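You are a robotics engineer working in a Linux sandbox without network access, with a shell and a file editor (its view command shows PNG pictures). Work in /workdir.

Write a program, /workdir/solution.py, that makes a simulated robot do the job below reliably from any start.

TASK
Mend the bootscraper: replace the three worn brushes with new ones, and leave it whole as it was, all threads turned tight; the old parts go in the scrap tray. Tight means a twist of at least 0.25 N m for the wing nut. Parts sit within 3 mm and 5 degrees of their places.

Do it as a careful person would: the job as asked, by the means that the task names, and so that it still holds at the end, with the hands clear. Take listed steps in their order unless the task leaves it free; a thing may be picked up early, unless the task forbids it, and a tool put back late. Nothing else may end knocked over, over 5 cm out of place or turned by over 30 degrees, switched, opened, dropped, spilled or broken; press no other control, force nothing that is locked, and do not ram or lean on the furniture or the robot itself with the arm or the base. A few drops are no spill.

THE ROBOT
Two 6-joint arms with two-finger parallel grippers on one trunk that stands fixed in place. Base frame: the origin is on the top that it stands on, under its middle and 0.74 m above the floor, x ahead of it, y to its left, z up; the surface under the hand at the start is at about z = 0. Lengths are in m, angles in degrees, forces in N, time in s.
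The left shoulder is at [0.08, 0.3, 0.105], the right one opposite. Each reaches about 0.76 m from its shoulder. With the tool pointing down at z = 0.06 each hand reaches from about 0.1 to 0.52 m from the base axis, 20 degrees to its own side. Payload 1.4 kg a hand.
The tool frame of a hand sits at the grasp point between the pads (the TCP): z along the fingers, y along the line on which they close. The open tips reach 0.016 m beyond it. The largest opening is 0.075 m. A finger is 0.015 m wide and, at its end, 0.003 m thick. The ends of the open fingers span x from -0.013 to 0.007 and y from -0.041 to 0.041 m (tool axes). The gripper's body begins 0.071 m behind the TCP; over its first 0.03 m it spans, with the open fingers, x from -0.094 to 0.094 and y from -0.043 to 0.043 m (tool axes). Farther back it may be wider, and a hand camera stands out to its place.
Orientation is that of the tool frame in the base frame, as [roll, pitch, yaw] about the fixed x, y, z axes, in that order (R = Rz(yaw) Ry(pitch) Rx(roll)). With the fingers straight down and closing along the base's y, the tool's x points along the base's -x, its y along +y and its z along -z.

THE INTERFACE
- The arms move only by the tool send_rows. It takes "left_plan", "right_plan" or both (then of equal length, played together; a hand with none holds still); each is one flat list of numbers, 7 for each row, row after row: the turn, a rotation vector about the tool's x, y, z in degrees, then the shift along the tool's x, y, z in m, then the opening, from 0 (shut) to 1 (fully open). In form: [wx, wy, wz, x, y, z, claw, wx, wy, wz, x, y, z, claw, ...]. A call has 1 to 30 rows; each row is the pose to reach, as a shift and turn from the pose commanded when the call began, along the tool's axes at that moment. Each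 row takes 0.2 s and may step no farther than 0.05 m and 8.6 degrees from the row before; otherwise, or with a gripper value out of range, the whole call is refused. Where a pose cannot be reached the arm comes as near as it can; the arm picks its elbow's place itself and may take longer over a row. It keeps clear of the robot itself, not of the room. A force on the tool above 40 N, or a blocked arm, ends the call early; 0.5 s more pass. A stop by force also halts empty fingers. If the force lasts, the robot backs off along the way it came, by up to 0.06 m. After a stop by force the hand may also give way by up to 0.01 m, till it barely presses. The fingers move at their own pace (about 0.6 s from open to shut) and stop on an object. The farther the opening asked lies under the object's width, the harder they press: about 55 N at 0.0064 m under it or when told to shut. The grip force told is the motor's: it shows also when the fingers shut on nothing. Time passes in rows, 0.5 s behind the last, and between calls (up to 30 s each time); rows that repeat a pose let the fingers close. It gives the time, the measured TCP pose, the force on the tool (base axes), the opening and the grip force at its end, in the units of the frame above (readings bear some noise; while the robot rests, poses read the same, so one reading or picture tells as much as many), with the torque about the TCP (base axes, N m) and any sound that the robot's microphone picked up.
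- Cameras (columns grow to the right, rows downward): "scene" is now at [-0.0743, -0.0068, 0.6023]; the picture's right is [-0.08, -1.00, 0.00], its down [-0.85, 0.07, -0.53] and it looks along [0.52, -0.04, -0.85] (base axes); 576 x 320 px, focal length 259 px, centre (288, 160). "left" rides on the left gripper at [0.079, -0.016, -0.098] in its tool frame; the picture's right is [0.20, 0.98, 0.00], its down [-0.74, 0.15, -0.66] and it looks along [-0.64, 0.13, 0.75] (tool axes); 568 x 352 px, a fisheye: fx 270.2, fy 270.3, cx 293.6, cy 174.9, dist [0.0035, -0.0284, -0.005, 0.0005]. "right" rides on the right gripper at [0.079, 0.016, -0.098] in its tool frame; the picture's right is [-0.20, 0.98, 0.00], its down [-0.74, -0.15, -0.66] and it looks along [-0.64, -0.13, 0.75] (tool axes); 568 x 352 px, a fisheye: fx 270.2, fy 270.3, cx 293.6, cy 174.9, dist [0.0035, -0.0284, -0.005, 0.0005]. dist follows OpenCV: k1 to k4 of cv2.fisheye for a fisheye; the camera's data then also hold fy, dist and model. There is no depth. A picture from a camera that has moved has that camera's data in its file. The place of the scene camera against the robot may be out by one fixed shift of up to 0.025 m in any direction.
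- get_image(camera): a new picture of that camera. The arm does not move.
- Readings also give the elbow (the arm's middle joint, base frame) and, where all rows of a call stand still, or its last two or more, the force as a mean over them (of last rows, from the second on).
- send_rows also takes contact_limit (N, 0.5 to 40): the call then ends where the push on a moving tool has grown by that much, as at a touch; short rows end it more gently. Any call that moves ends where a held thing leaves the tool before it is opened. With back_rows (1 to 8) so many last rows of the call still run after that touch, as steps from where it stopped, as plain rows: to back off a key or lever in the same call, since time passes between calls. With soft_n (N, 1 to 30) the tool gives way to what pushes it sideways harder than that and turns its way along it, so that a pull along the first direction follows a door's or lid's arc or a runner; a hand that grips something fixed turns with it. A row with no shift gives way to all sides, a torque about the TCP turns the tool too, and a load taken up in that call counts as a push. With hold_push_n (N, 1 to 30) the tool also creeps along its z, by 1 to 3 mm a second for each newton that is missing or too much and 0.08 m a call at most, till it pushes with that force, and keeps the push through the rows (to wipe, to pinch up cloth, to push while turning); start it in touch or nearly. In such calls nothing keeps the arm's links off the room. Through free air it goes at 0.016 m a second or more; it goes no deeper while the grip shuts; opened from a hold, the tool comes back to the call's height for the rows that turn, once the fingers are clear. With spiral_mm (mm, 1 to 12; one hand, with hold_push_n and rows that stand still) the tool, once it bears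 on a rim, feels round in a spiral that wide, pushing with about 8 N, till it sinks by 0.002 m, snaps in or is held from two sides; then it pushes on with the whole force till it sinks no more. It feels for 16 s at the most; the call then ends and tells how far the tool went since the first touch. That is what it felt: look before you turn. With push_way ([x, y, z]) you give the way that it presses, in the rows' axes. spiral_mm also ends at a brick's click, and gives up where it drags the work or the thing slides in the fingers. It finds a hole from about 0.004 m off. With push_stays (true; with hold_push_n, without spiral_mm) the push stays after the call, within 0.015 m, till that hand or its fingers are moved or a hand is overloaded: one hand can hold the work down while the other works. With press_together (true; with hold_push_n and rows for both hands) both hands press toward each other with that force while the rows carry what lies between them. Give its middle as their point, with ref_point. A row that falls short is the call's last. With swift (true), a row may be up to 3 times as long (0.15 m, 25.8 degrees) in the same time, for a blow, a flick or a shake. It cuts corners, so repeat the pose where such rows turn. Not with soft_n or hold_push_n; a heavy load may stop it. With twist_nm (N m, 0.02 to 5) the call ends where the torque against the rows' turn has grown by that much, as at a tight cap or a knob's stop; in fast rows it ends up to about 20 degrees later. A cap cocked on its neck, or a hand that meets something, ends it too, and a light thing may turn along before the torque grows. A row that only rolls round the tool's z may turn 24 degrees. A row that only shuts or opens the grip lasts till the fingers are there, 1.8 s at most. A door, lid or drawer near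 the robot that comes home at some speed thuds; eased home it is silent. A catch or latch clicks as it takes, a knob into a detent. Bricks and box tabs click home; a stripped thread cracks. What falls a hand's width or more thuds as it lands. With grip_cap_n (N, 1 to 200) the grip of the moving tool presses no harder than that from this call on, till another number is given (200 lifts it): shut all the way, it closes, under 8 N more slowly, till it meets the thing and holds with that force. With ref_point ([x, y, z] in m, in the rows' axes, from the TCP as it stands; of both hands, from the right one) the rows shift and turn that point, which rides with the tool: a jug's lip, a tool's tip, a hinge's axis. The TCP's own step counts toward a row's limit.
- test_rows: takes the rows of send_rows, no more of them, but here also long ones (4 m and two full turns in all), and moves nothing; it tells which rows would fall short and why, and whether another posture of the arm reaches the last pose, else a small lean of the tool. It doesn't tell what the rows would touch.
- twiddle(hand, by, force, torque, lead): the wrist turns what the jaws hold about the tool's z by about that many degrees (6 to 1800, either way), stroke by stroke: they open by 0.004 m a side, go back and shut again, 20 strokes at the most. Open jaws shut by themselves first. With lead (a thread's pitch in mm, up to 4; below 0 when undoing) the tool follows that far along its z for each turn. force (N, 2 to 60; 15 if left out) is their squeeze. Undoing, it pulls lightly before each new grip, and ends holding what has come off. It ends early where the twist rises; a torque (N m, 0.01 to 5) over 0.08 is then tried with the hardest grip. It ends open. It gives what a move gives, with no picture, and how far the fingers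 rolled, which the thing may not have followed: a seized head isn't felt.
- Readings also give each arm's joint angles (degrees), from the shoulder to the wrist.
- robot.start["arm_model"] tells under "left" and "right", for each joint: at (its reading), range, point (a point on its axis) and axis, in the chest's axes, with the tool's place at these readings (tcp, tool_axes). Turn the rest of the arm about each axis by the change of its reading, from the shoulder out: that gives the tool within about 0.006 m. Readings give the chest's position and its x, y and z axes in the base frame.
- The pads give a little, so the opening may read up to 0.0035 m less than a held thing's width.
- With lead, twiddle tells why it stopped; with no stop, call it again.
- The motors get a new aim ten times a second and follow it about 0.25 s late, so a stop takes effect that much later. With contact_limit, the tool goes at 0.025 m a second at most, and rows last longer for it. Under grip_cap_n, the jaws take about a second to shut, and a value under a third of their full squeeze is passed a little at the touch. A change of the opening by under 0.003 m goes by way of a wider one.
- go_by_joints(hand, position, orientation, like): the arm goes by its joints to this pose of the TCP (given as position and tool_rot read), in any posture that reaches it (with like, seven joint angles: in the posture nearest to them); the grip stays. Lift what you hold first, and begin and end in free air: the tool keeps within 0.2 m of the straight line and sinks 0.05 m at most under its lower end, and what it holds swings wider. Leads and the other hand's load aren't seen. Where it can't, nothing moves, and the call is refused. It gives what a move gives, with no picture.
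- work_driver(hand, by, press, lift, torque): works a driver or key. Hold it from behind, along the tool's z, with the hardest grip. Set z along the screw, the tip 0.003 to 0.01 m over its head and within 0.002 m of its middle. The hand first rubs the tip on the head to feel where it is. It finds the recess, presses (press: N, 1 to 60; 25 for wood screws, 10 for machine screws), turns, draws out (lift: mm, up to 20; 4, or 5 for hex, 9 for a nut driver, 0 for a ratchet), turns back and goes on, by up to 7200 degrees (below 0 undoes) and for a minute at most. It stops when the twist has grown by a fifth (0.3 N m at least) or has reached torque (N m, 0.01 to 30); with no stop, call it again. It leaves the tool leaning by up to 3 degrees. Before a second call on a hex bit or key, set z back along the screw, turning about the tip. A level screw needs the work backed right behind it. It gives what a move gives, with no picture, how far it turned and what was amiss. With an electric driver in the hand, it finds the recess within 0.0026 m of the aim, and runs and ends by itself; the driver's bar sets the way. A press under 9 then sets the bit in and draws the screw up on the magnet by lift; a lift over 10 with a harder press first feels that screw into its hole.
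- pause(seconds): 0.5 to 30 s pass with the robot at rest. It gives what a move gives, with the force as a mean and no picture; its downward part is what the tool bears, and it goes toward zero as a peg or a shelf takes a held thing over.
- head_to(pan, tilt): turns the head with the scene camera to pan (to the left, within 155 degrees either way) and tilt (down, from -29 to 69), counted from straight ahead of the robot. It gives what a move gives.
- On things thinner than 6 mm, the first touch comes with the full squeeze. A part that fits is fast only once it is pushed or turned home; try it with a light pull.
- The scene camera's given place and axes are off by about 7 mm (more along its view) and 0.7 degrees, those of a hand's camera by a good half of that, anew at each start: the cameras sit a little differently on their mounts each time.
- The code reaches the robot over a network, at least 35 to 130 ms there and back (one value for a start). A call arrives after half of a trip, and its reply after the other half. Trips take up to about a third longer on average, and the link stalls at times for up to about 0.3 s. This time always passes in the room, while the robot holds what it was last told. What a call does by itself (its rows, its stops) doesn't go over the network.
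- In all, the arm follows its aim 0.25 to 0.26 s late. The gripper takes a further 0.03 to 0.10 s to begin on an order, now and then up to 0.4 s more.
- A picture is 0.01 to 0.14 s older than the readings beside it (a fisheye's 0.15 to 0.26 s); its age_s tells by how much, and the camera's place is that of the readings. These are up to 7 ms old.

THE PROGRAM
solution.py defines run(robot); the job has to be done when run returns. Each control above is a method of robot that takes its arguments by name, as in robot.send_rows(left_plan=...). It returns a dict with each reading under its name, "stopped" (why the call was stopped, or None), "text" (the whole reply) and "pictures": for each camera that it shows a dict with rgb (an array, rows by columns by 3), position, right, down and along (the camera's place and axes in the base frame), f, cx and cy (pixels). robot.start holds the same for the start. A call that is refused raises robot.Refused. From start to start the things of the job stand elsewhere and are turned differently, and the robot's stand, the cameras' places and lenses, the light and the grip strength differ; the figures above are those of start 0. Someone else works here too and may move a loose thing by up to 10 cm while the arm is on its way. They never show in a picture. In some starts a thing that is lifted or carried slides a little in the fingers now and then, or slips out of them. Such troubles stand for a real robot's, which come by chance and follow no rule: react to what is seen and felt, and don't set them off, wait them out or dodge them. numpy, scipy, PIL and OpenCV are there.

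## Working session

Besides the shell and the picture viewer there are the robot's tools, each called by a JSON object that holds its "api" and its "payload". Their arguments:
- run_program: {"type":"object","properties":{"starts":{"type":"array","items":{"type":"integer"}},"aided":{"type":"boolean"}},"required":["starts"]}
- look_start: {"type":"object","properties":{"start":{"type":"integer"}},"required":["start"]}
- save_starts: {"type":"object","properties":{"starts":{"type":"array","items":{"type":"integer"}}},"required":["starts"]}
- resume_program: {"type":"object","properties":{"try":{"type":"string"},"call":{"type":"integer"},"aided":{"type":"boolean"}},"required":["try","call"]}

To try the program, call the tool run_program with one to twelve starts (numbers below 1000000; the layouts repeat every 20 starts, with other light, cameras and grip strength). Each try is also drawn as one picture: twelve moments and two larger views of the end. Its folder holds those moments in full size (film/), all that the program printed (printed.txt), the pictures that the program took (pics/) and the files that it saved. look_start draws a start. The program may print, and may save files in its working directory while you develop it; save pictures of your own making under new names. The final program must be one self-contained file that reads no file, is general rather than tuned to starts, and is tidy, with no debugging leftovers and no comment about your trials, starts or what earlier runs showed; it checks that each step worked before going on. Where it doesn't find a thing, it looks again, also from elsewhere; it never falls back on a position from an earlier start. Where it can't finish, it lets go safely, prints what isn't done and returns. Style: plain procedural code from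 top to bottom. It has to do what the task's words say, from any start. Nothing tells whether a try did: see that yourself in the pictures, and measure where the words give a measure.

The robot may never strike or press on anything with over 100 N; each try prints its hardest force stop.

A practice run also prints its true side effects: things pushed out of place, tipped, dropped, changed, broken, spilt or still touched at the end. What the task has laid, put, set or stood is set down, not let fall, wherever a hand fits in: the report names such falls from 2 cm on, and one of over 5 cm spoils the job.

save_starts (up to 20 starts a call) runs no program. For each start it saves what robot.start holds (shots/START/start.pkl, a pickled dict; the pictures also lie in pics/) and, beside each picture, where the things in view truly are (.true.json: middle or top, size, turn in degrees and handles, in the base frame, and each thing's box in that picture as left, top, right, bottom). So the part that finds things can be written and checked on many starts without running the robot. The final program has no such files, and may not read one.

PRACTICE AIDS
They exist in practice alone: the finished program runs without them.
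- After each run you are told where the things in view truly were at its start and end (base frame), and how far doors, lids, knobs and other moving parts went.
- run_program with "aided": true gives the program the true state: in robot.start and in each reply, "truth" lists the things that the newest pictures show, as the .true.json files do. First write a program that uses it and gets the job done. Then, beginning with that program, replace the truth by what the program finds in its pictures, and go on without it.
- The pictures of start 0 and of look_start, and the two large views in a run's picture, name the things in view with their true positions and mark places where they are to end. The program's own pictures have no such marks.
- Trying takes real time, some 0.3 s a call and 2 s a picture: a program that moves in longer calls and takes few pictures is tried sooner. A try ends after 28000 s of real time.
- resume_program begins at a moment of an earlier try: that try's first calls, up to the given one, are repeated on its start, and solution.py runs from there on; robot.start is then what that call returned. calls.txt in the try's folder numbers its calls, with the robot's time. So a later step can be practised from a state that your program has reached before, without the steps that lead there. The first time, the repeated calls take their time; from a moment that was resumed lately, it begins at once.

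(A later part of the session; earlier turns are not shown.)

```bash
cd /workdir/dev; cat f_find.py g_handle.py
```

```text
# ---------------------------------------------------------------- finding things

def spots(pics, kind, centre, radius, z=0.0, marks=None):
    """Poses at which the pictures show a thing of this kind, best first."""
    if not kind["marks"]:
        found = [hit for pic in pics if pic["arm"] for hit in spot_nut(pic, centre, min(radius, 0.15), z, 0.35)]
    else:
        found = spot(pics, marks or kind["marks"], kind["period"], centre, radius, z, kind.get("least", 0.3))
    log("  spots", [("%.2f" % score, (1000 * T[:3, 3]).round(), round(heading(T))) for score, T in found[:5]])  #D
    return [T for _, T in found if 0 < T[0, 3] < 0.75 and S["ends"]["right"] - 0.1 < T[1, 3] < S["ends"]["left"] + 0.1]


def views(centre):
    """Ever more pictures of the table around a point: from the head, then from the hands."""
    for arm in S["arms"].values():
        go_home(arm)
    yield scene_photo()
    for arm in sorted(S["arms"].values(), key=lambda arm: reach(arm, shift(*centre))):
        out = bearing(arm, shift(*centre))
        for yaw in np.clip([out, out - 35, out + 35], -100, 100):
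            distance = np.clip(reach(arm, shift(*centre)) - 0.04, 0.2, 0.36)
            travel(arm, shift(*arm["points"][0][:2]) @ turn(z=yaw) @ down(distance, 0, 0.15))
            yield photo(arm)
        go_home(arm)


def respot(pic, name, radius):
    """Search a picture for a standing thing within this radius of where it was."""
    thing, was = S["things"][name], place(name)
    twins = [place(other) for other in hosted(None) if other != name and S["things"][other]["boxes"] is thing["boxes"]]
    for T in spots([pic], thing, was[:2, 3], radius, thing["z"], assembly(name, "marks")):
        if all(apart(T, twin)[0] > apart(T, was)[0] for twin in twins):
            before = S["x"].copy(), S["P"].copy()
            put(name, T @ turn(z=wrap(heading(was) - heading(T)) - wrap(heading(was) - heading(T), thing["period"])), 0.1, 30)
            tie(pic, name, 0.01 if thing["marks"] else 0.0005, 4)
            if not thing["marks"] or see(pic, name, 0.55 if pic["arm"] else 0.35):
                return True
            S["x"], S["P"] = before
    return False


def vagueness(pic, name, goal):
    """How ill a picture taken from there would tell where goal lies on a thing (m)."""
    seen, own = inv(eye(pic)) @ place(name), S["things"][name]["boxes"][0][2]
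    edges, normals, colours = shape_of(pic, name)(seen)
    edges, normals = edges[colours == own], normals[colours == own]
    prior_info = np.diag(np.r_[0.01, 0.01, 0.005, 0.015, 0.015, 0.04] ** -2.0)
    info = align(pic, seen, edges, normals, pixels(pic, apply(seen, edges)), seen, prior_info, 1)[1]
    lever = np.c_[np.eye(3), -cross_matrix(apply(inv(place(name)), goal[:3, 3]))]
    return np.sqrt(np.trace(lever @ inv(info) @ lever.T))


def lookouts(arm, name, goal, opening):
    """Poses near goal for looking at a thing, best first."""
    points, options = bulk(arm, opening), []
    pic = masked(arm, S["robot"].start["pictures"][arm["name"]], opening)
    level = shift(*goal[:3, 3]) @ turn(z=heading(goal @ turn(y=180)))
    views = [level @ down(-back, aside, up, yaw, -10) for back in (0, 0.06, 0.12, 0.18) for up in (0.03, 0.08)
             for aside in (0, 0.07, -0.07, 0.14, -0.14) for yaw in (0, 30, -30)]
    for T in sorted(views, key=lambda T: apart(T, goal)):
        cost = apart(T, goal)[0] / 150 + apart(T, goal)[1] / 80000
        if not 0.15 < reach(arm, T) < 0.55 or T[2, 3] > 0.2 or len(options) > 2 and cost + 0.001 > min(options)[0]:
            continue
        try:
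            pic["q"] = leaned(arm, T)
        except Trouble:
            continue
        T = tool(arm, q=pic["q"])
        x, _, z = apply(T, points).T
        if clearance([T], points)[0] > 0.015 and z.min() > 0.015 and x.max() < max(apply(goal, points)[:, 0].max(), 0.4) + 0.02:
            options.append((cost + vagueness(pic, name, goal), len(options), T))
    log("  lookouts", len(options), [("%.1f" % (1000 * o[0]), (1000 * (inv(level) @ o[2])[:3, 3]).round(), round(heading(inv(level) @ o[2] @ turn(y=180)))) for o in sorted(options)[:2]])  #D
    return [T for _, _, T in sorted(options)]


def find(arm, name, goal, opening=None):
    """Go and find a thing on which the hand is to work at goal. If it is not near its place, raise Trouble."""
    make_way(arm)
    options = lookouts(arm, name, goal, opening or arm["gap"]) if S["things"][name]["marks"] else []
    travel(arm, next((T for T in options[:12] if allowed(arm, [T])), shift(z=S["things"][name].get("hover", 0.08)) @ goal), opening)
    pic, was = photo(arm), place(name)
    if arm["load"] and arm["load"]["marks"]:
        see_load(pic)
    if not ((name in ("base", "tray") and see(pic, name, 0.65)) or respot(pic, name, 0.05)):
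        if not (respot(pic, name, 0.2) or any(respot(other, name, 0.25) for other in views(was[:2, 3]))):
            raise Missing("the %s is nowhere to be seen" % name)
        raise Trouble("the %s was not at its place" % name)
    distance, degrees = apart(was, place(name))
    if distance > 0.02 or degrees > (12 if S["things"][name]["marks"] else 35):
        raise Trouble("the %s was not at its place" % name)


def table_end(pics, side):
    """How far the bare table goes on beside a shoulder."""
    ys = side * np.arange(0.42, 0.8, 0.005)
    bare = np.max([overhead(pic, pic["maps"][GREY], np.arange(-0.02, 0.03, 0.005), ys, 0) for pic in pics], 0)
    return ys[np.argmax(np.r_[bare.mean(1)[:-1], 0] < 0.3)] - 0.015 * side


def survey():
    """Gauge the hand cameras, and find the bootscraper, the tray and the new brushes."""
    pics = [scene_photo(S["robot"].start["pictures"]["scene"])]
    update(S["robot"].head_to(pan=0, tilt=60))
    pics.append(scene_photo())
    S["ends"] = {name: table_end(pics, side) for name, side in SIDE.items()}
    log("ENDS", S["ends"])  #D
    for arm in S["arms"].values():
        go(arm, shift(z=0.05) @ tool(arm), step=0.03)
        for x in 0.2, 0.24, 0.17:
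            follow_joints(arm, joint_path(arm, [arm["q"], leaned(arm, down(0.22, 0.3 * arm["side"], 0.16))]))
            go(arm, down(x, 0.3 * arm["side"], 0.11, 0, -15), step=0.03)
            if see_fingers(photo(arm)):
                break
        go_home(arm)
    sides = [mark for seat in SIDE_SEATS.values() for mark in moved(seat, SIDE_BRUSH["marks"][:1])]
    wanted = [(["base"], BASE, BASE["marks"] + sides), (["tray"], TRAY, None),
              (["new brush %d" % k for k in (1, 2, 3)], NEW_BRUSH, None)]
    for pic in views((0.35, 0.3)):
        pics.append(pic)
        for names, kind, marks in wanted:
            found = [] if names[0] in S["things"] else spots(pics, kind, (0.33, 0.05), 0.6, 0, marks)
            for name, T in zip(names, found if len(found) >= len(names) else []):
                enter(name, kind)
                put(name, T, 0.03, 4)
        if all(names[0] in S["things"] for names, _, _ in wanted):
            break
    else:
        raise Missing("the bootscraper, the tray or a new brush is nowhere to be seen")
    for k, seat in enumerate(SOLE_SEATS):
        enter("worn brush %d" % (k + 1), WORN_BRUSH, "base", seat)
    for side in SIDE:
        enter(side + " side brush", SIDE_BRUSH, "base", SIDE_SEATS[side])
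        enter(side + " wing nut", NUT, "base", NUT_SEATS[side])
    for name in hosted(None):
        respot(pics[2], name, 0.02)


# ---------------------------------------------------------------- picking up and setting down

def frame(host):
    return place(host) if host else np.eye(4)


def nearer_arm(T):
    return min(S["arms"].values(), key=lambda arm: reach(arm, T))


def ways_round(thing, seat):
    return [seat @ turn(z=yaw) for yaw in range(0, 360, thing["period"])]


def grip_pose(kind, x, yaw, lean):
    """The tool's pose on a part, with the ends of the pads at the part's gripping height."""
    pads = shift(y=kind["middle"]) @ turn(z=yaw) @ down(x, 0, kind["height"] + 0.00006 * lean, 0, lean)
    return pads @ shift(0.001, 0, -0.011)


def fits(arm, thing, T, host, room=0.003):
    """Whether the open hand has room at T, and can draw the thing straight out of its seat from there."""
    rises = (0, thing["entry"] + 0.008) if host == "base" else (0,)
    return (all(margin > 2 and abs(q[5]) < 103 for q, margin in (joints_for(arm, shift(z=rise) @ T) for rise in rises))
            and clearance([T], hand_points(thing["opening"]))[0] > room)


def can_descend(arm, T):
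    return allowed(arm, [shift(z=0.06) @ T, T])


def choose_grip(name, host, seats):
    """A hand, its pose on the thing and its sideways tilt; if there is one, such that it also reaches a seat."""
    thing, T, choices = S["things"][name], place(name), []
    ends = [T] + [frame(host) @ seat for seat in seats[:1]]
    arms = [arm for arm in S["arms"].values() if arm is nearer_arm(T) or abs(bearing(arm, T)) < 73 and reach(arm, T) < 0.6]
    arms.sort(key=lambda arm: max(reach(arm, end) for end in ends))
    grips = [grip_pose(thing, x, yaw, lean) for lean in thing["leans"] for x in thing["offsets"] for yaw in (0, 180)]
    for tilt in (0,) if thing["host"] else (0, 5, -5, 10, -10):
        for G, arm in ((G, arm) for G in grips for arm in arms):
            if fits(arm, thing, T @ tilted(G, tilt), thing["host"]):
                direct = not seats or G[2, 2] < -0.92 + 0.06 * (thing["period"] == 360) and any(
                    fits(arm, thing, frame(host) @ seat @ G, host) for seat in seats)
                choices.append((arm, G, tilt))
                if direct and can_descend(arm, T @ tilted(G, tilt)):
                    return choices[-1]
        for arm, G, tilt in choices:
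            if can_descend(arm, T @ tilted(G, tilt)):
                return arm, G, tilt
        choices = []
    raise Missing("no hand can take hold of the %s" % name)


def tilted(G, tilt):
    return shift(z=0.0004 * abs(tilt)) @ G @ turn(x=tilt)


def take_hold(arm, name, G):
    """Note that the hand holds this thing. The pads square it up; the rest is as it was measured."""
    thing = S["things"][name]
    off = unnudge(inv(place(name) @ G) @ tool(arm)) * [1, 0, 1, 0, 1, 0]
    thing.update(host=arm["name"], seat=inv(G @ nudge(off)))
    arm["load"] = thing


def pick_up(arm, name, G, tilt):
    thing = S["things"][name]
    host, grasp = thing["host"], tilted(G, tilt)
    find(arm, host or name, place(name) @ grasp, thing["opening"])
    travel(arm, shift(z=thing["hover"]) @ place(name) @ grasp)
    if thing["marks"]:
        see(photo(arm), host or name, 0.75)
    go(arm, place(name) @ grasp, step=0.015)
    if apart(tool(arm), place(name) @ grasp)[0] > 0.005:
        raise Trouble("the fingers did not get down beside the %s" % name)
    grip(arm, 0)
    if not holds(arm, thing):
        raise Trouble("the fingers did not close on the %s" % name)
    take_hold(arm, name, G)
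    note_truth(name)  #D
    lift(arm, thing["entry"] if host == "base" else 0)
    if doorway(arm, tool(arm)) is not None:
        go(arm, doorway(arm, tool(arm)))
    note_truth(name)  #D


def doorway(arm, T):
    """If the load is hemmed in above T, as between the studs: the pose a step nearer where it is free."""
    nearer = T @ shift(y=-0.04 * np.sign(T[0, 1]))
    room = clearance([shift(z=0.02) @ P for P in (T, nearer)], bulk(arm, arm["gap"]))
    return nearer if room[0] < 0.01 < room[1] else None


def lift(arm, entry):
    above = shift(z=entry + 0.015) @ tool(arm)
    go(arm, above, step=0.012)
    if tool(arm)[2, 3] < above[2, 3] - 0.01:
        raise Trouble("the %s does not come up" % arm["load"]["name"])


def free_spots(kind, arms, reserved=()):
    """Poses on the table with room for a thing, best first: off to one hand's side, or handy for both."""
    spots = [shift(x, y) @ turn(z=yaw) for x in np.arange(0.02, 0.45, 0.02) for y in np.arange(-0.6, 0.61, 0.02)
             if all(0.18 < reach(arm, shift(x, y)) < 0.42 for arm in arms) for yaw in (0, 45, 90, 135)]
    room = clearance(spots, cloud(kind["boxes"], 0.025), reserved)
    cost = -4 * np.minimum(room, 0.05)
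    for k, T in enumerate(spots):
        far = max(reach(arm, T) for arm in arms)
        cost[k] += far + abs(T[0, 0]) / 20 - min(T[0, 3], 0.16) if len(arms) > 1 else 0.4 * abs(far - 0.24) + 0.5 * max(0.2 - abs(T[1, 3]), 0)
    return [spots[k] for k in np.argsort(cost) if room[k] > 0.022]


def parking(arm, relay):
    """Where to put the held thing for now. Room is kept for handing brushes over and for the side brushes."""
    thing, both, reserved = arm["load"], list(S["arms"].values()), []
    if not relay:
        reserved = [(T, [box((-0.1, 0.1), (-0.032, 0.032), (0, 0.04), DARK)]) for T in free_spots(NEW_BRUSH, both)[:1]]
        for name in hosted("base") if thing["boxes"] is NUT["boxes"] else []:
            if name.endswith("side brush"):
                reserved += [(T, SIDE_BRUSH["boxes"]) for T in free_spots(SIDE_BRUSH, [nearer_arm(place(name))], reserved)[:1]]
    for arms, kept, room in (both if relay else [arm], reserved, 0.02), (both if relay else [arm], [], 0.008), ([arm], [], 0.003):
        for T in free_spots(thing, arms, kept)[:80]:
            for way in T, T @ turn(z=180):
                if fits(arm, thing, way @ inv(thing["seat"]), None, room) and can_descend(arm, way @ inv(thing["seat"])):
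                    return way
    raise Missing("there is no room on the table for the %s" % thing["name"])


FEEL = [(0, 0)] + [(r * np.cos(a), r * np.sin(a)) for r, n in ((0.0015, 6), (0.003, 8)) for a in rad(np.arange(n) * 360 / n)]


def feel_in(arm, goal, entry):
    """Try the way into the seat, at goal and then round about it."""
    depth = min(entry, 0.012)
    for dx, dy in FEEL:
        go(arm, shift(dx, dy, entry + 0.005) @ goal, step=0.008)
        note_truth(arm["load"]["name"])  #D
        go(arm, shift(dx, dy, entry - depth) @ goal, step=0.005, press=1)
        note_truth(arm["load"]["name"])  #D
        log("  sunk %.1f" % (1000 * (goal[2, 3] + entry - tool(arm)[2, 3])))  #D
        if tool(arm)[2, 3] < goal[2, 3] + entry - 0.6 * depth:
            return True
        go(arm, shift(dx, dy, entry + 0.012) @ goal)
    return False


def set_down(arm, host, seat):
    """Lower the held thing onto the table or into its seat till it bears there, and let go."""
    thing = arm["load"]
    entry = thing["entry"] if host == "base" else 0.0
    above = shift(z=0.045 if host == "tray" else entry + 0.018)
    if host:
        find(arm, host, shift(z=entry) @ frame(host) @ seat @ inv(thing["seat"]))
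    goal = frame(host) @ seat @ inv(thing["seat"])
    door = doorway(arm, above @ goal)
    travel(arm, above @ goal if door is None else door)
    if host == "base":
        see(photo(arm), host, 0.75)
        goal = frame(host) @ seat @ inv(thing["seat"])
    if door is not None:
        go(arm, above @ goal, step=0.012)
    if not entry or feel_in(arm, goal, entry):
        go(arm, goal, step=0.01, press=4)
    note_truth(thing["name"])  #D
    log("  short %.1f" % (1000 * (tool(arm)[2, 3] - goal[2, 3])))  #D
    if tool(arm)[2, 3] > goal[2, 3] + (0.004 if entry else 0.012):
        lift(arm, entry)
        raise Trouble("the %s did not go down into its place" % thing["name"])
    let_go(arm)
    if host:
        thing.update(host=host, seat=seat)
    note_truth(thing["name"])  #D
    go(arm, shift(z=thing["hover"]) @ tool(arm), step=0.015)
    photo(arm)  #D
    note_truth(thing["name"])  #D


def let_go(arm):
    """Stop pressing, then open the fingers a little."""
    thing, arm["load"] = arm["load"], None
    T = place(thing["name"])
    put(thing["name"], shift(*T[:2, 3]) @ turn(z=heading(T)), 0.003, 3)
    go(arm, shift(z=0.0005) @ tool(arm))
    grip(arm, thing["width"] + 0.012)


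def bring(name, host=None, seats=()):
    """Carry a part to one of these seats, or to a free spot; by way of the table if no hand reaches both ends."""
    thing = S["things"][name]
    seats = [way for seat in seats for way in ways_round(thing, seat)]
    for _ in range(12):
        try:
            if thing["host"] not in SIDE:
                pick_up(*choose_grip_logged(name, host, seats))
            arm = S["arms"][thing["host"]]
            for seat in seats:
                if fits(arm, thing, frame(host) @ seat @ inv(thing["seat"]), host):
                    return set_down(arm, host, seat)
            set_down(arm, None, parking(arm, bool(seats)))
            if not seats:
                return None
        except Trouble as trouble:
            recover(trouble)
    raise Missing("the %s could not be brought to its place" % name)


def choose_grip_logged(name, host, seats):
    arm, G, tilt = choose_grip(name, host, seats)
    log("GRIP", name, arm["name"], G[:3, 3].round(3), "lean %.0f" % np.degrees(np.arccos(-G[2, 2])), tilt)  #D
    return arm, name, G, tilt


def recover(trouble):
    """Free an empty hand that is down among the things."""
    print("Trying again:", trouble)
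    log("TROUBLE", trouble)  #D
    for arm in S["arms"].values():
        if not arm["load"] and not arm["home"]:
            grip(arm, max(arm["gap"] + 0.01, 0.052))
            go(arm, shift(z=np.clip(0.1 - tool(arm)[2, 3], 0.025, 0.06)) @ tool(arm))
        if not arm["home"]:
            settle(arm)
```

```bash
cd /workdir/dev; cat h_job.py z_debug.py x5.py view.py replay.py mock.py
```

```text
# ---------------------------------------------------------------- the wing nuts

NUT_GRIP = grip_pose(NUT, 0, 0, 10)


def nut_at(side, height, yaw):
    """The pose of a nut this far up its stud, with its wings along yaw."""
    return shift(*(place("base") @ NUT_SEATS[side])[:3, 3] + [0, 0, height]) @ turn(z=yaw)


def roll(arm, side, height, start, end, lead=0.0, step=16, opening=None, **options):
    """Turn the hand round the stud from one yaw to another, rising by lead for each turn."""
    yaws = np.linspace(start, end, int(abs(end - start) / step) + 2)[1:]
    return follow(arm, [nut_at(side, height + lead * (yaw - start) / 360, yaw) @ NUT_GRIP for yaw in yaws],
                  opening, swift=step > 8, **options)


def grip_nut(side, height):
    """Take a nut on its stud by the hub, with the nearer hand. Returns the arm and the yaw of the wings."""
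    arm = nearer_arm(nut_at(side, 0, 0))
    out = bearing(arm, nut_at(side, 0, 0))
    yaw = out + wrap(heading(place(side + " wing nut")) - out, 180)
    for _ in range(9):
        try:
            find(arm, "base", nut_at(side, height, out) @ NUT_GRIP, OPEN)
            travel(arm, nut_at(side, height + NUT["hover"], yaw) @ NUT_GRIP)
            see(photo(arm), "base", 0.75)
            go(arm, nut_at(side, height, yaw) @ NUT_GRIP, step=0.01)
            grip(arm, 0)
            if holds(arm, NUT):
                return arm, yaw
            yaw = out + wrap(yaw + 60 - out, 180)
            raise Trouble("the fingers did not close on the hub of the %s wing nut" % side)
        except Trouble as trouble:
            recover(trouble)
    raise Missing("the %s wing nut cannot be gripped" % side)


def regrip(arm, side, height, start, end, look):
    """Open, turn back by half a turn and close on the hub again."""
    grip(arm, OPEN)
    roll(arm, side, height, start, end)
    if look:
        doubt("base", 0.001, 0.3)
        see(photo(arm), "base", 0.75)
        go(arm, nut_at(side, height, end) @ NUT_GRIP)
    grip(arm, 0)
    return holds(arm, NUT)


def unscrew(side):
    """Undo a nut by half turns under a light pull, till it comes up in the fingers."""
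    name, height = side + " wing nut", 0.0
    arm, yaw = grip_nut(side, height)
    out = bearing(arm, nut_at(side, 0, 0))
    for stroke in range(24):
        before = tool(arm)[2, 3]
        roll(arm, side, height, yaw, out + 90, PITCH, 16 if stroke else 8, press=-4 if stroke else 0)
        height = min(height + PITCH * (out + 90 - yaw) / 360, THREAD)
        S["things"][name]["seat"] = inv(place("base")) @ nut_at(side, height, out + 90)
        note_truth(name)  #D
        log("  rose %.1f h %.1f" % (1000 * (tool(arm)[2, 3] - before), 1000 * height))  #D
        if tool(arm)[2, 3] > before + 0.0035:
            S["things"][name].update(host=arm["name"], seat=inv(NUT_GRIP))
            arm["load"] = S["things"][name]
            return lift(arm, NUT["entry"])
        yaw = out - 90
        if not regrip(arm, side, height, out + 90, yaw, stroke % 3 == 0):
            recover(Trouble("the fingers missed the hub of the " + name))
            arm, yaw = grip_nut(side, height)
    raise Missing("the %s does not come off" % name)


def tighten(side):
    """Run a nut down by half turns under a light push, till the twist stops the hand."""
    name, height = side + " wing nut", THREAD
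    arm, yaw = grip_nut(side, height)
    out = bearing(arm, nut_at(side, 0, 0))
    for stroke in range(24):
        stopped = roll(arm, side, height, yaw, out - 90, PITCH, 16 if height > PITCH else 6.5, press=2, twist_nm=0.4)
        end = out + wrap(heading(tool(arm) @ turn(y=180)) - out)
        height = max(height + PITCH * (end - yaw) / 360, 0)
        S["things"][name]["seat"] = inv(place("base")) @ nut_at(side, height, end)
        note_truth(name)  #D
        if stopped:
            follow(arm, [nut_at(side, height, end - more) @ NUT_GRIP for more in (3, 6, 9, 9)])
            twist = arm["moment"][2]
            log("  TWIST", twist, "h %.1f" % (1000 * height))  #D
            note_truth(name)  #D
            go(arm, tool(arm))
            if twist > 0.45:
                grip(arm, OPEN)
                return go(arm, shift(z=0.03) @ tool(arm))
        yaw = end + 180 if end < out - 80 else end
        if not regrip(arm, side, height, end, yaw, stroke % 3 == 0):
            recover(Trouble("the fingers missed the hub of the " + name))
            arm, yaw = grip_nut(side, height)
    raise Missing("the %s does not get tight" % name)


# ---------------------------------------------------------------- the job

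def run(robot):
    begin(robot)
    try:
        survey()
        for side in "right", "left":
            unscrew(side)
            bring(side + " wing nut")
            bring(side + " side brush")
        for k, seat in enumerate(TRAY_SEATS):
            bring("worn brush %d" % (k + 1), "tray", [seat])
        for seat in SOLE_SEATS[::-1]:
            loose = [name for name in hosted(None) if name.startswith("new brush")]
            bring(min(loose, key=lambda name: norm(place(name)[:2, 3])), "base", [seat])
        for side in "left", "right":
            bring(side + " side brush", "base", [SIDE_SEATS[side]])
            stud = place("base") @ NUT_SEATS[side]
            out = bearing(nearer_arm(stud), stud)
            bring(side + " wing nut", "base", [inv(place("base")) @ nut_at(side, THREAD, out + 20)])
            tighten(side)
    except (Trouble, Missing) as why:
        print("Not done:", why)
        log("NOT DONE", why)  #D
    for arm in S["arms"].values():
        go_home(arm)

import pickle, sys, time, base64, zlib, copy, traceback
DBG = dict(lines=[], pics=[], moves=[], fits=[], checks=[], calls=0, step=0, depth=0)
np.set_printoptions(suppress=True, linewidth=200)
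def log(*a):
    DBG["lines"].append(" ".join(str(x) for x in a))
    if a[0] == "TROUBLE":
        DBG["troubles"] = DBG.get("troubles", 0) + 1
        if DBG["troubles"] > globals().get("MAX_TROUBLES", 99): raise KeyboardInterrupt
def note_fit(pic, T, points, good):
    DBG["fits"].append((pic.get("n"), pixels(pic, apply(T, points)).astype(np.float32), good))
def state():
    return pickle.dumps({k: v for k, v in S.items() if k != "robot"})
def note_photo(pic):
    pic["n"] = len(DBG["pics"])
    raw = {k: v for k, v in pic.items() if k not in ("img", "maps", "hidden", "rgb", "arm")}
    DBG["pics"].append(dict(pic=raw, png=cv2.imencode(".png", pic["rgb"])[1], hidden=np.packbits(pic["hidden"]), arm=pic["arm"] and pic["arm"]["name"], S=zlib.compress(state()), truth=DBG.get("truth")))
    log("PHOTO", pic["n"], pic["arm"]["name"] if pic["arm"] else "scene")
def note_move(arm, reply, options):
    DBG["moves"].append(dict(name=arm["name"], sent=arm["sent"], read=arm["read"], q=arm["q"], qs=arm["aim"], F=arm["force"], M=arm["moment"], opt=options, stop=reply["stopped"], truth=reply.get("truth"), tool=tool(arm), t=reply["time_s"], load=arm["load"] and arm["load"]["name"]))
    T = tool(arm)
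    std = ("stopped", "text", "time_s", "chest", "head pan", "truth", "pictures", "left_", "right_", "left joints allow", "right joints allow")
    odd = {k: v for k, v in reply.items() if not k.startswith(std)}
    log("t%.0f" % reply["time_s"], "c%d" % DBG["calls"], arm["name"][0], (T[:3, 3] * 1000).round(1), "yaw %.1f" % heading(T @ turn(y=180)), "z", np.degrees(T[:2, 2]).round(1), "lag", (arm["q"] - arm["aim"]).round(1),
        "F", arm["force"], "Mz", arm["moment"][2], "gap %.1f" % (1000 * arm["gap"]), reply[arm["name"] + "_gripper_force"], options or "", (reply["stopped"] or "")[:200], odd or "")
def note_truth(name):
    if not DBG.get("truth"): return
    key = {"new": "green", "wor": "worn"}.get(name[:3], "wing" if "nut" in name else "black")
    T = place(name); c = apply(T, {"green": (0, 0, .019), "worn": (0, 0, .019), "wing": (0, 0, .011), "black": (0, -.016, .032)}[key])
    ts = [t for t in DBG["truth"] if t["name"].startswith(key)]; b = [t for t in DBG["truth"] if t["name"].startswith("boots")]
    if not ts: return log("      TRUE none")
    t = min(ts, key=lambda t: norm(c - t["centre"]))
    log("      TRUE", name, (1000 * np.array(t["centre"])).round(), t["yaw"], t["tilt"], "est-true", (1000 * (c - t["centre"])).round(1), "%.1f" % wrap(heading(T) - t["yaw"], 180),
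        *(["base", b[0]["centre"][:2], b[0]["yaw"], "est-true", (1000 * (place("base")[:2, 3] - b[0]["centre"][:2])).round(1)] if b else []))
class Counted:
    def __init__(self, robot): self._r = robot; self.start = robot.start; self.Refused = robot.Refused
    def __getattr__(self, key):
        def call(**kw):
            reply = getattr(self._r, key)(**kw); DBG["calls"] += 1
            DBG["truth"] = reply.get("truth") or DBG.get("truth"); DBG["reply"] = {k: v for k, v in reply.items() if k != "pictures"}
            if reply["time_s"] > globals().get("MAX_TIME", 9999) if "time_s" in reply else 0: raise KeyboardInterrupt
            return reply
        return call
def dump():
    open("log.txt", "w").write("\n".join(DBG["lines"]) + "\n")
    DBG["S"] = state()
    pickle.dump(DBG, open("log.pkl", "wb"))
def stepped(f):
    def g(*a, **k):
        if DBG["depth"]: return f(*a, **k)
        DBG["step"] += 1
        if RESUME and DBG["step"] < RESUME[0]: return
        if DBG["step"] > globals().get("LAST_STEP", 99): raise KeyboardInterrupt
        DBG["checks"].append((DBG["step"], DBG["calls"], zlib.compress(state()), f.__name__))
        log("STEP", DBG["step"], "call", DBG["calls"], f.__name__, a[:2], "cpu %.0f" % time.process_time()); DBG["depth"] = 1
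        try: return f(*a, **k)
        finally: DBG["depth"] = 0
    return g
RESUME = globals().get("RESUME")
for _n in STEPS if "STEPS" in globals() else ("survey", "unscrew", "bring", "tighten"): globals()[_n] = stepped(globals()[_n])
_begin = begin
def begin(robot):
    if RESUME:
        S.update(pickle.loads(zlib.decompress(base64.b64decode(RESUME[2]))), robot=robot); DBG["calls"] = RESUME[1]
    else: _begin(robot)
_run = run
def run(robot):
    DBG["truth"] = robot.start.get("truth")
    try:
        _run(Counted(robot))
    except KeyboardInterrupt: pass
    except Exception:
        log(traceback.format_exc()); raise
    finally:
        dump()
MAX_TROUBLES=8; MAX_TIME=1300
import sys,pickle,cv2,numpy as np
# view.py rundir cols scale idx... [crop=x0,y0,x1,y1] [raw]
def load(run): return pickle.load(open(f'/workdir/runs/{run}/log.pkl','rb'))
def rgb(e): return cv2.imdecode(e['png'],1)
if __name__=='__main__':
    D=load(sys.argv[1]); cols=int(sys.argv[2]); sc=float(sys.argv[3]); ims=[]; crop=None
    for a in sys.argv[4:]:
        if a.startswith('crop='): crop=[int(int(v)*sc) for v in a[5:].split(',')]
    for a in sys.argv[4:]:
        if not a.lstrip('-').isdigit(): continue
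        i=int(a)%len(D['pics']); im=cv2.resize(rgb(D['pics'][i])[:,:,::-1],None,fx=sc,fy=sc,interpolation=cv2.INTER_CUBIC); im=(255*(im/255.)**.7).astype(np.uint8)
        if 'raw' not in sys.argv:
          for j,uv,good in D['fits']:
            if j==i:
                for u,g in zip((uv+.5)*sc-.5,good): cv2.circle(im,tuple(np.round(u*16).astype(int)),14,(0,255,0) if g else (0,0,255),-1,cv2.LINE_AA,4)
        im=np.ascontiguousarray(im[::-1,::-1])
        if crop: im=np.ascontiguousarray(im[crop[1]:crop[3],crop[0]:crop[2]])
        cv2.putText(im,str(i),(4,16),0,.6,(0,255,255),2); ims.append(im)
    h=max(i.shape[0] for i in ims); w=max(i.shape[1] for i in ims); ims=[np.pad(i,((0,h-i.shape[0]),(0,w-i.shape[1]),(0,0))) for i in ims]
    while len(ims)%cols: ims.append(ims[0]*0)
    cv2.imwrite('/workdir/pics/m.png',np.vstack([np.hstack(ims[i:i+cols]) for i in range(0,len(ims),cols)]))
import sys,pickle,cv2,numpy as np,time,zlib
import sol
from sol import *
def load(run): return pickle.load(open(f'/workdir/runs/{run}/log.pkl','rb'))
def restore(D,i,state=True):
    e=D['pics'][i]; pic=classify(dict(e['pic'],rgb=cv2.imdecode(e['png'],1)))
    pic['hidden']=np.unpackbits(e['hidden'])[:pic['hidden'].size].reshape(pic['hidden'].shape)>0
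    if state: S.update(pickle.loads(zlib.decompress(e['S'])))
    pic['arm']=S['arms'][e['arm']] if e['arm'] else None
    return pic
import json,glob
class R: pass
def shot(s):
    R.start=pickle.load(open(f'/workdir/shots/{s}/start.pkl','rb')); sol._begin(R); T={}
    for f in glob.glob(f'/workdir/shots/{s}/pics/*.true.json'):
        for t in json.load(open(f))['things']:
            if 'centre' in t: T[(t['name'],tuple(t['centre']))]=t
    return list(T.values())
np.set_printoptions(precision=3,linewidth=200,suppress=True)
"""Kinematic dry run of the planning on the saved layouts: mock.py seed start..."""
from replay import *
import sol
from scipy.spatial.transform import Rotation as Rot
class Mock:
    class Refused(Exception): pass
    def __init__(s,start): s.start=start; s.t=0; s.q={}; s.cmd={}; s.gap={}; s.tw=0; s.leaf=9; s.room=(9,'')
    def reply(s,stopped=None,**k):
        r=dict(stopped=stopped,time_s=s.t,**k)
        for n,a in S['arms'].items():
            q=s.q.get(n,a['q']); T=forward(a,q)[0]; g=s.gap.get(n,.075)
            r.update({n+'_position':T[:3,3],n+'_tool_rot':Rot.from_matrix(T[:3,:3]).as_euler('xyz',degrees=True),n+'_joint angles':np.insert(q,2,0),n+'_finger_gap':g,n+'_gripper_force':50*(a['opening']==0),n+'_ft_force':[0,0,0],n+'_moment':[0,0,.6]})
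        return r
    def test_rows(s,**k): return dict(text='every row is in reach')
    def go_by_joints(s,**k): raise s.Refused()
    def head_to(s,**k): s.t+=1; return s.reply()
    def send_rows(s,left_plan=None,right_plan=None,swift=False,**o):
        n='left' if left_plan else 'right'; a=S['arms'][n]; rows=np.array(left_plan or right_plan).reshape(-1,7); assert len(rows)<=30
        C=s.cmd.get(n,a['read']); q=s.q.get(n,a['q']); last=C; aim=q; k=3 if swift else 1
        for r in rows:
            T=C@nudge(np.r_[r[3:6],rad(r[:3])]); d,g=apart(last,T); assert d<=.05*k and g<=8.6*k,(d,g); last=T
            aim,m=inverse(a,T,aim); assert m>0,('limit',aim); tgt=aim-strain(a,aim); q=tgt-np.clip(tgt-q,-FRICTION,FRICTION); s.t+=.2
            pts=hand_points(s.gap.get(n,.075))
            if a['load']: pts=np.r_[pts,apply(a['load']['seat'],cloud(a['load']['boxes']))]
            E=a['chest']
            for ax,p,an in zip(a['axes'][:2],a['points'][:2],rad(q-a['at'])): E=E@pose(rot(ax*an),p-rot(ax*an)@p)
            s.elbow=min(getattr(s,'elbow',9),S['ends']['left']-apply(E,a['points'][2])[1])
            P=apply(tool(a,q=q),pts); L=s.L; x0=L['centre'][0]-L['size'][1]/2
            s.leaf=min(s.leaf,np.max([(x0+.73*P[:,2]-P[:,0])*.81,np.abs(P[:,1]-L['centre'][1])-.21,P[:,2]-.265],0).min())
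        s.cmd[n]=last; s.q[n]=q; s.t+=.5; op=rows[-1,6]*.075
        if op==0:
            if a['load']: op=a['load']['width']
            else: op=min((t for t in S['things'].values() if 'width' in t),key=lambda t:norm(apply(place(t['name']),(0,t['middle'],t['height']))-tool(a,q=q)[:3,3]))['width']
        s.t+=abs(op-s.gap.get(n,.075))*6; s.gap[n]=op
        if 'twist_nm' in o:
            s.tw+=1
            if s.tw%3==0: s.cmd[n]=forward(a,q)[0]; return s.reply('twist')
        return s.reply()
def dry(st,seed,verbose=False):
    T=shot(st); m=Mock(R.start); m.L=[t for t in T if t['name']=='leaflet'][0]; rng=np.random.default_rng(seed*100+st)
    DBG.update(lines=[],moves=[],checks=[],step=0,calls=0,depth=0)
    def survey():
        by=[t for t in T if t['name']=='bootscraper base'][0]['centre'][1]; S['ends']=dict(left=by+.59,right=by-.59)
        for a in S['arms'].values():
            S['x'][a['index'][:6]]=np.clip(rng.normal(size=6),-2,2)*ARM_SD[:6]*(seed>0); go(a,shift(z=.05)@tool(a)); follow_joints(a,joint_path(a,[a['q'],leaned(a,down(.22,.3*a['side'],.16))])); go(a,down(.2,.3*a['side'],.11,0,-15)); go_home(a)
        k=0
        for t in T:
            P=shift(*t['centre'][:2])@turn(z=t['yaw'])
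            if t['name']=='bootscraper base': enter('base',BASE); put('base',P@turn(z=90),.001,1)
            if t['name']=='scrap tray': enter('tray',TRAY); put('tray',P@turn(z=90),.001,1)
            if t['name'].startswith('green'): k+=1; enter('new brush %d'%k,NEW_BRUSH); put('new brush %d'%k,P,.001,1)
        for k,seat in enumerate(SOLE_SEATS): enter('worn brush %d'%(k+1),WORN_BRUSH,'base',seat)
        for side in SIDE: enter(side+' side brush',SIDE_BRUSH,'base',SIDE_SEATS[side]); enter(side+' wing nut',NUT,'base',NUT_SEATS[side])
    sol.survey=survey; sol.photo=lambda a:None; sol.see=lambda *a:True; sol.respot=lambda *a:True; sol.see_load=lambda *a:None; sol.dump=lambda:None
    t0=time.time(); sol.run(m); L=DBG['lines']
    sp=[float(l.split()[4]) for l in L if l.startswith(' travel')]
    print('start',st,'t %.0f cpu %.0f'%(m.t,time.time()-t0),'leaf %.0f elbow %.0f'%(1000*m.leaf,1000*m.elbow),'spare',sorted(sp)[:4],'|',' '.join(l.split()[1][0]+l.split()[2][0]+':'+l.split()[4][0]+l.split()[-2]+('/'+l.split()[-1] if l.split()[-1]!='0' else '') for l in L if l.startswith('GRIP')),[l for l in L if l.startswith(('TROUBLE','NOT'))][:3],flush=True)
    open('/tmp/mock_%d.txt'%st,'w').write('\n'.join(L))
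    return draw(st,m.L)
def draw(st,L):
    im=np.full((320,520,3),235,np.uint8); px=lambda P:np.round(np.c_[260-400*P[:,1],300-400*P[:,0]]).astype(np.int32)
    def poly(T,b,c): cv2.polylines(im,[px(apply(T,[(b[0][0],b[0][1],0),(b[1][0],b[0][1],0),(b[1][0],b[1][1],0),(b[0][0],b[1][1],0)]))],True,c,1)
    for b in ROBOT+[box((0,.7),S['ends'].values(),(0,0),0)]: poly(np.eye(4),b,(0,0,0))
    poly(shift(*L['centre'][:2]),box((-.096,.096),(-.21,.21),(0,0),0),(150,150,150))
    for c in DBG['checks']+[(0,0,zlib.compress(state()))]:
        S.update(pickle.loads(zlib.decompress(c[2])))
        for n in hosted(None):
            for b in S['things'][n]['boxes'][:2]: poly(place(n),b,{'n':(0,160,0),'b':(200,0,0),'t':(0,0,200),'w':(0,100,160)}.get(n[0],(160,0,160)))
    for e,f in zip(DBG['moves'],DBG['moves'][1:]):
        if e['load'] and not f['load'] and e['tool'][2,3]<.022: cv2.circle(im,tuple(px(e['tool'][None,:3,3])[0]),3,(0,120,255),-1)
    cv2.putText(im,str(st),(4,16),0,.6,(0,0,0),2); return im
if __name__=='__main__':
    ims=[dry(int(st),int(sys.argv[1])) for st in sys.argv[2:]]
    while len(ims)%3: ims.append(ims[0]*0)
    cv2.imwrite('/workdir/pics/m.png',np.vstack([np.hstack(ims[i:i+3]) for i in range(0,len(ims),3)]))
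```

```bash
cd /workdir/dev; grep -n "STEP\|PHOTO\|TROUBLE\|GRIP" ../runs/008_start0/log.txt | cut -c1-110 | awk '{printf "%s | ", $0} /STEP/{print ""}' | cut -c1-900; python3 view.py 008_start0 3 1.15 34 35 36 37 38 39 40 41 42
```

```text
1:STEP 1 call 0 survey () cpu 1 | 
2:PHOTO 0 scene | 3:PHOTO 1 scene | 8:PHOTO 2 left | 15:PHOTO 3 right | 19:PHOTO 4 scene | 43:STEP 2 call 13 unscrew ('right',) cpu 7 | 
48:PHOTO 5 right | 53:PHOTO 6 right | 63:PHOTO 7 right | 85:PHOTO 8 right | 107:PHOTO 9 right | 129:PHOTO 10 right | 151:PHOTO 11 right | 160:STEP 3 call 84 bring ('right wing nut',) cpu 12 | 
171:PHOTO 12 right | 173:STEP 4 call 91 bring ('right side brush',) cpu 13 | 
175:GRIP right side brush right [ 0.004 -0.016  0.046] lean 15 0 | 180:PHOTO 13 right | 185:PHOTO 14 right | 203:PHOTO 15 right | 205:STEP 5 call 107 unscrew ('left',) cpu 16 | 
210:PHOTO 16 right | 215:PHOTO 17 right | 225:PHOTO 18 right | 247:PHOTO 19 right | 269:PHOTO 20 right | 291:PHOTO 21 right | 312:STEP 6 call 172 bring ('left wing nut',) cpu 22 | 
323:PHOTO 22 right | 325:STEP 7 call 179 bring ('left side brush',) cpu 23 | 
327:GRIP left side brush right [-0.004 -0.016  0.046] lean 15 0 | 332:PHOTO 23 right | 337:PHOTO 24 right | 355:PHOTO 25 right | 357:STEP 8 call 195 bring ('worn brush 1', 'tray') cpu 27 | 
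359:GRIP worn brush 1 right [-0.003  0.     0.02 ] lean 10 0 | 364:PHOTO 26 right | 369:PHOTO 27 right | 381:PHOTO 28 right | 394:PHOTO 29 right | 396:STEP 9 call 213 bring ('worn brush 2', 'tray') cpu 29 | 
398:GRIP worn brush 2 right [0.017 0.    0.02 ] lean 10 0 | 403:PHOTO 30 right | 408:PHOTO 31 right | 421:PHOTO 32 right | 434:PHOTO 33 right | 436:STEP 10 call 232 bring ('worn brush 3', 'tray') cpu 32 | 
438:GRIP worn brush 3 right [-0.003  0.     0.02 ] lean 10 0 | 443:PHOTO 34 right | 448:PHOTO 35 right | 461:PHOTO 36 right | 469:PHOTO 37 scene | 474:TROUBLE the tray was not at its place | 479:PHOTO 38 right | 492:PHOTO 39 right | 494:STEP 11 call 256 bring ('new brush 2', 'base') cpu 37 | 
498:GRIP new brush 2 left [-0.003  0.     0.02 ] lean 10 0 | 503:PHOTO 40 left | 510:PHOTO 41 left | 528:PHOTO 42 left | 533:GRIP new brush 2 right [ 0.003 -0.     0.02 ] lean 10 0 | 538:PHOTO 43 right | 545:PHOTO 44 right | 557:PHOTO 45 right | 563:PHOTO 46 right | 578:PHOTO 47 right | 580:STEP 12 call 295 bring ('new brush 3', 'base') cpu 43 | 
584:GRIP new brush 3 left [-0.003  0.     0.02 ] lean 10 0 | 589:PHOTO 48 left | 596:PHOTO 49 left | 614:PHOTO 50 left | 619:GRIP new brush 3 right [-0.017  0.     0.02 ] lean 10 0 | 624:PHOTO 51 right | 631:PHOTO 52 right | 635:TROUBLE the fingers did not get down beside the new brush 3 | 639:GRIP new brush 3 right [-0.017  0.     0.02 ] lean 10 0 | 644:PHOTO 53 right | 651:PHOTO 54 right | 663:PHOTO 55 right | 669:PHOTO 56 right | 682:TROUBLE the new brush 3 did not go down into its place | 687:PHOTO 57 right | 693:PHOTO 58 right | 709:PHOTO 59 right | 711:STEP 13 call 356 bring ('new brush 1', 'base') cpu 50 | 
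715:GRIP new brush 1 left [-0.003  0.     0.02 ] lean 10 0 | 720:PHOTO 60 left | 727:PHOTO 61 left | 731:TROUBLE the fingers did not get down beside the new brush 1 | 735:GRIP new brush 1 left [-0.003  0.     0.02 ] lean 10 0 | 740:PHOTO 62 left | 747:PHOTO 63 left | 759:PHOTO 64 left | 765:PHOTO 65 left | 786:PHOTO 66 left | 788:STEP 14 call 391 bring ('left side brush', 'base') cpu 55 | 
792:GRIP left side brush right [-0.004 -0.016  0.046] lean 15 0 | 797:PHOTO 67 right | 804:PHOTO 68 right | 817:PHOTO 69 right | 823:PHOTO 70 right | 835:TROUBLE the left side brush did not go down into its place | 840:PHOTO 71 right | 846:PHOTO 72 right | 858:TROUBLE the left side brush did not go down into its place | 863:PHOTO 73 right | 869:PHOTO 74 right | 887:TROUBLE the left side brush did not go down into its place | 892:PHOTO 75 right | 898:PHOTO 76 right | 910:TROUBLE the left side brush did not go down into its place | 915:PHOTO 77 right | 921:PHOTO 78 right | 933:TROUBLE the left side brush did not go down into its place | 
```

View /workdir/pics/m.png

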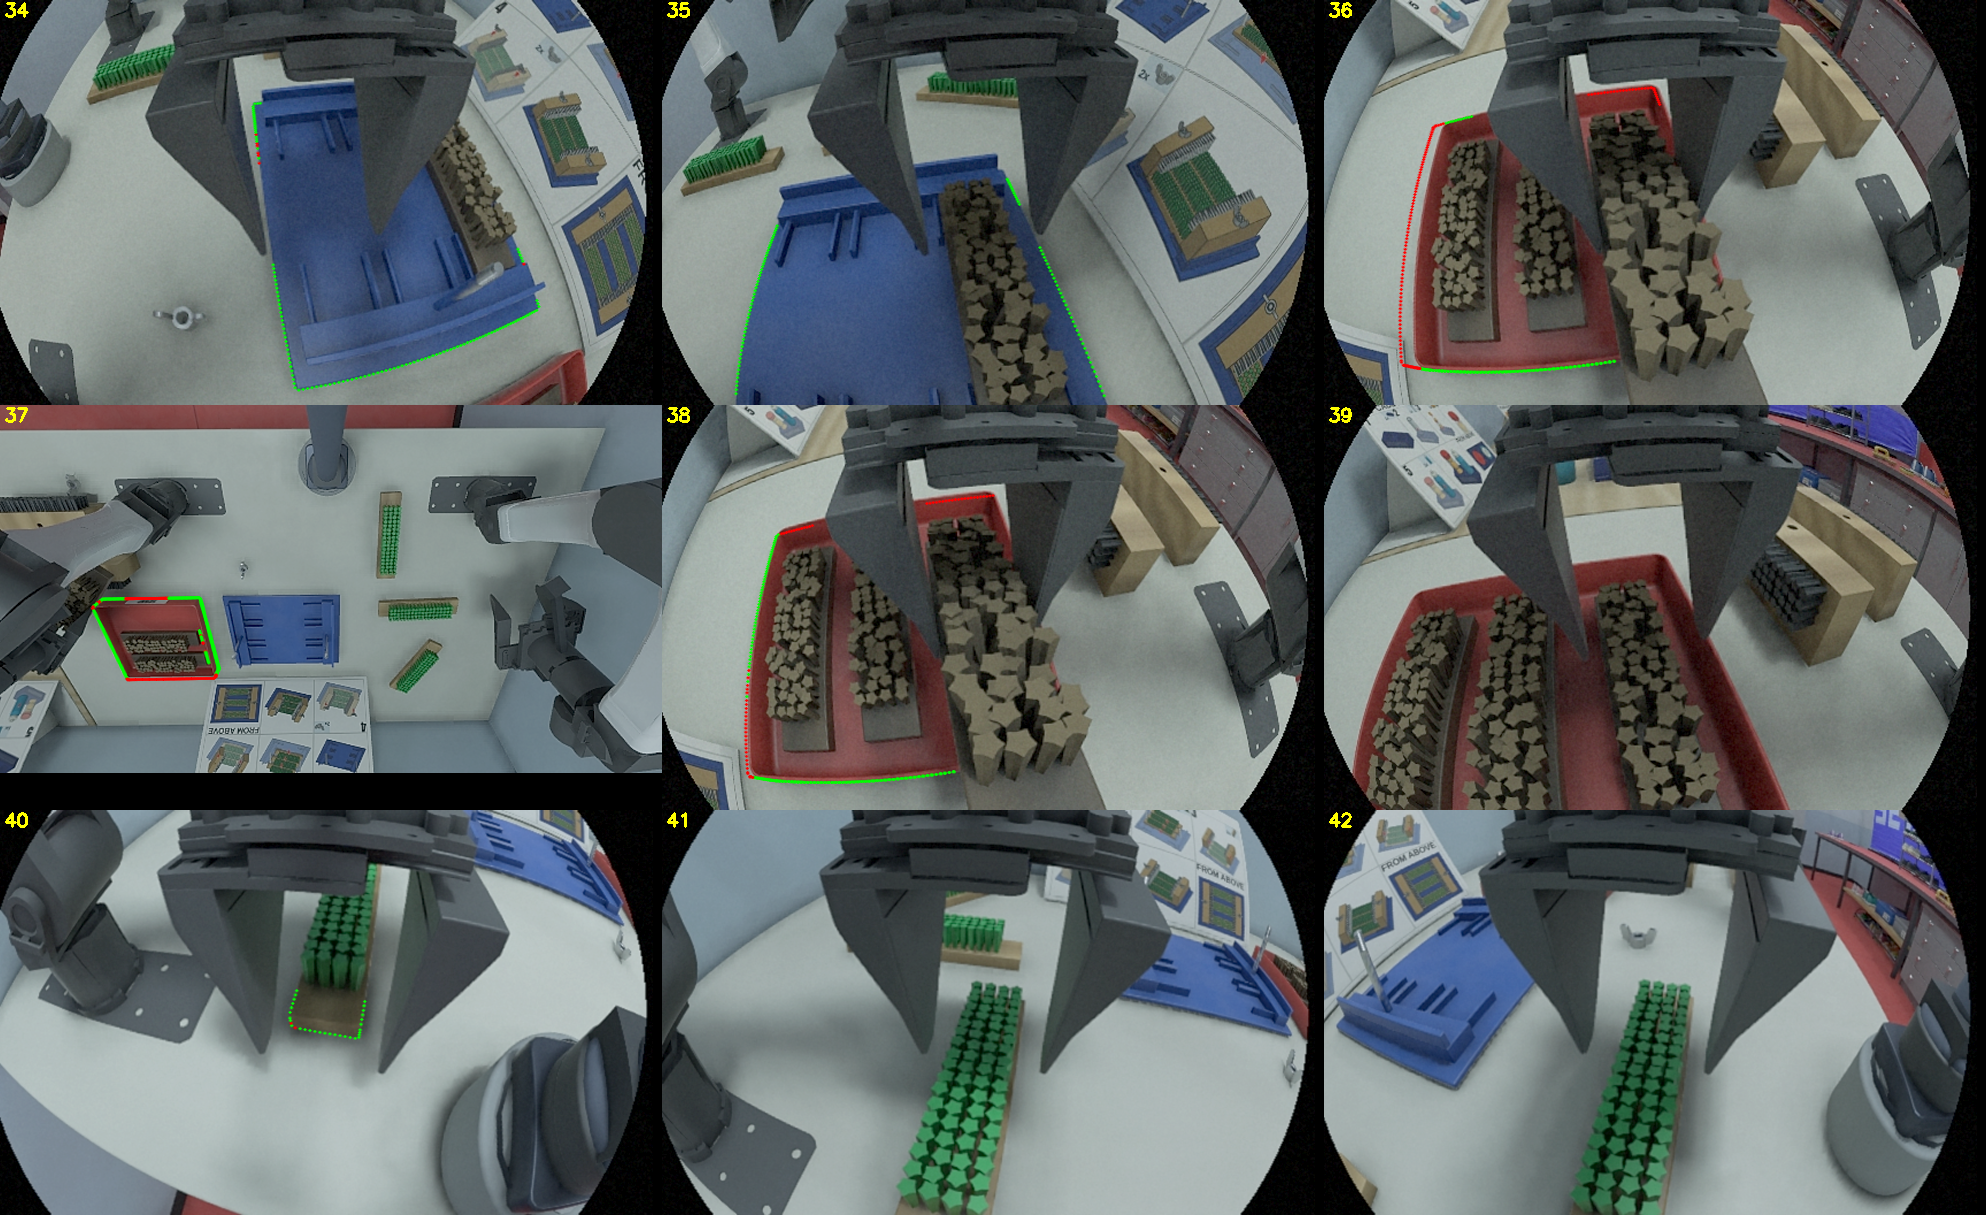

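```bash
cd /workdir/dev; python3 view.py 008_start0 3 1.15 43 44 45 46 47 56 59 66 70
```

```text
(no output)
```

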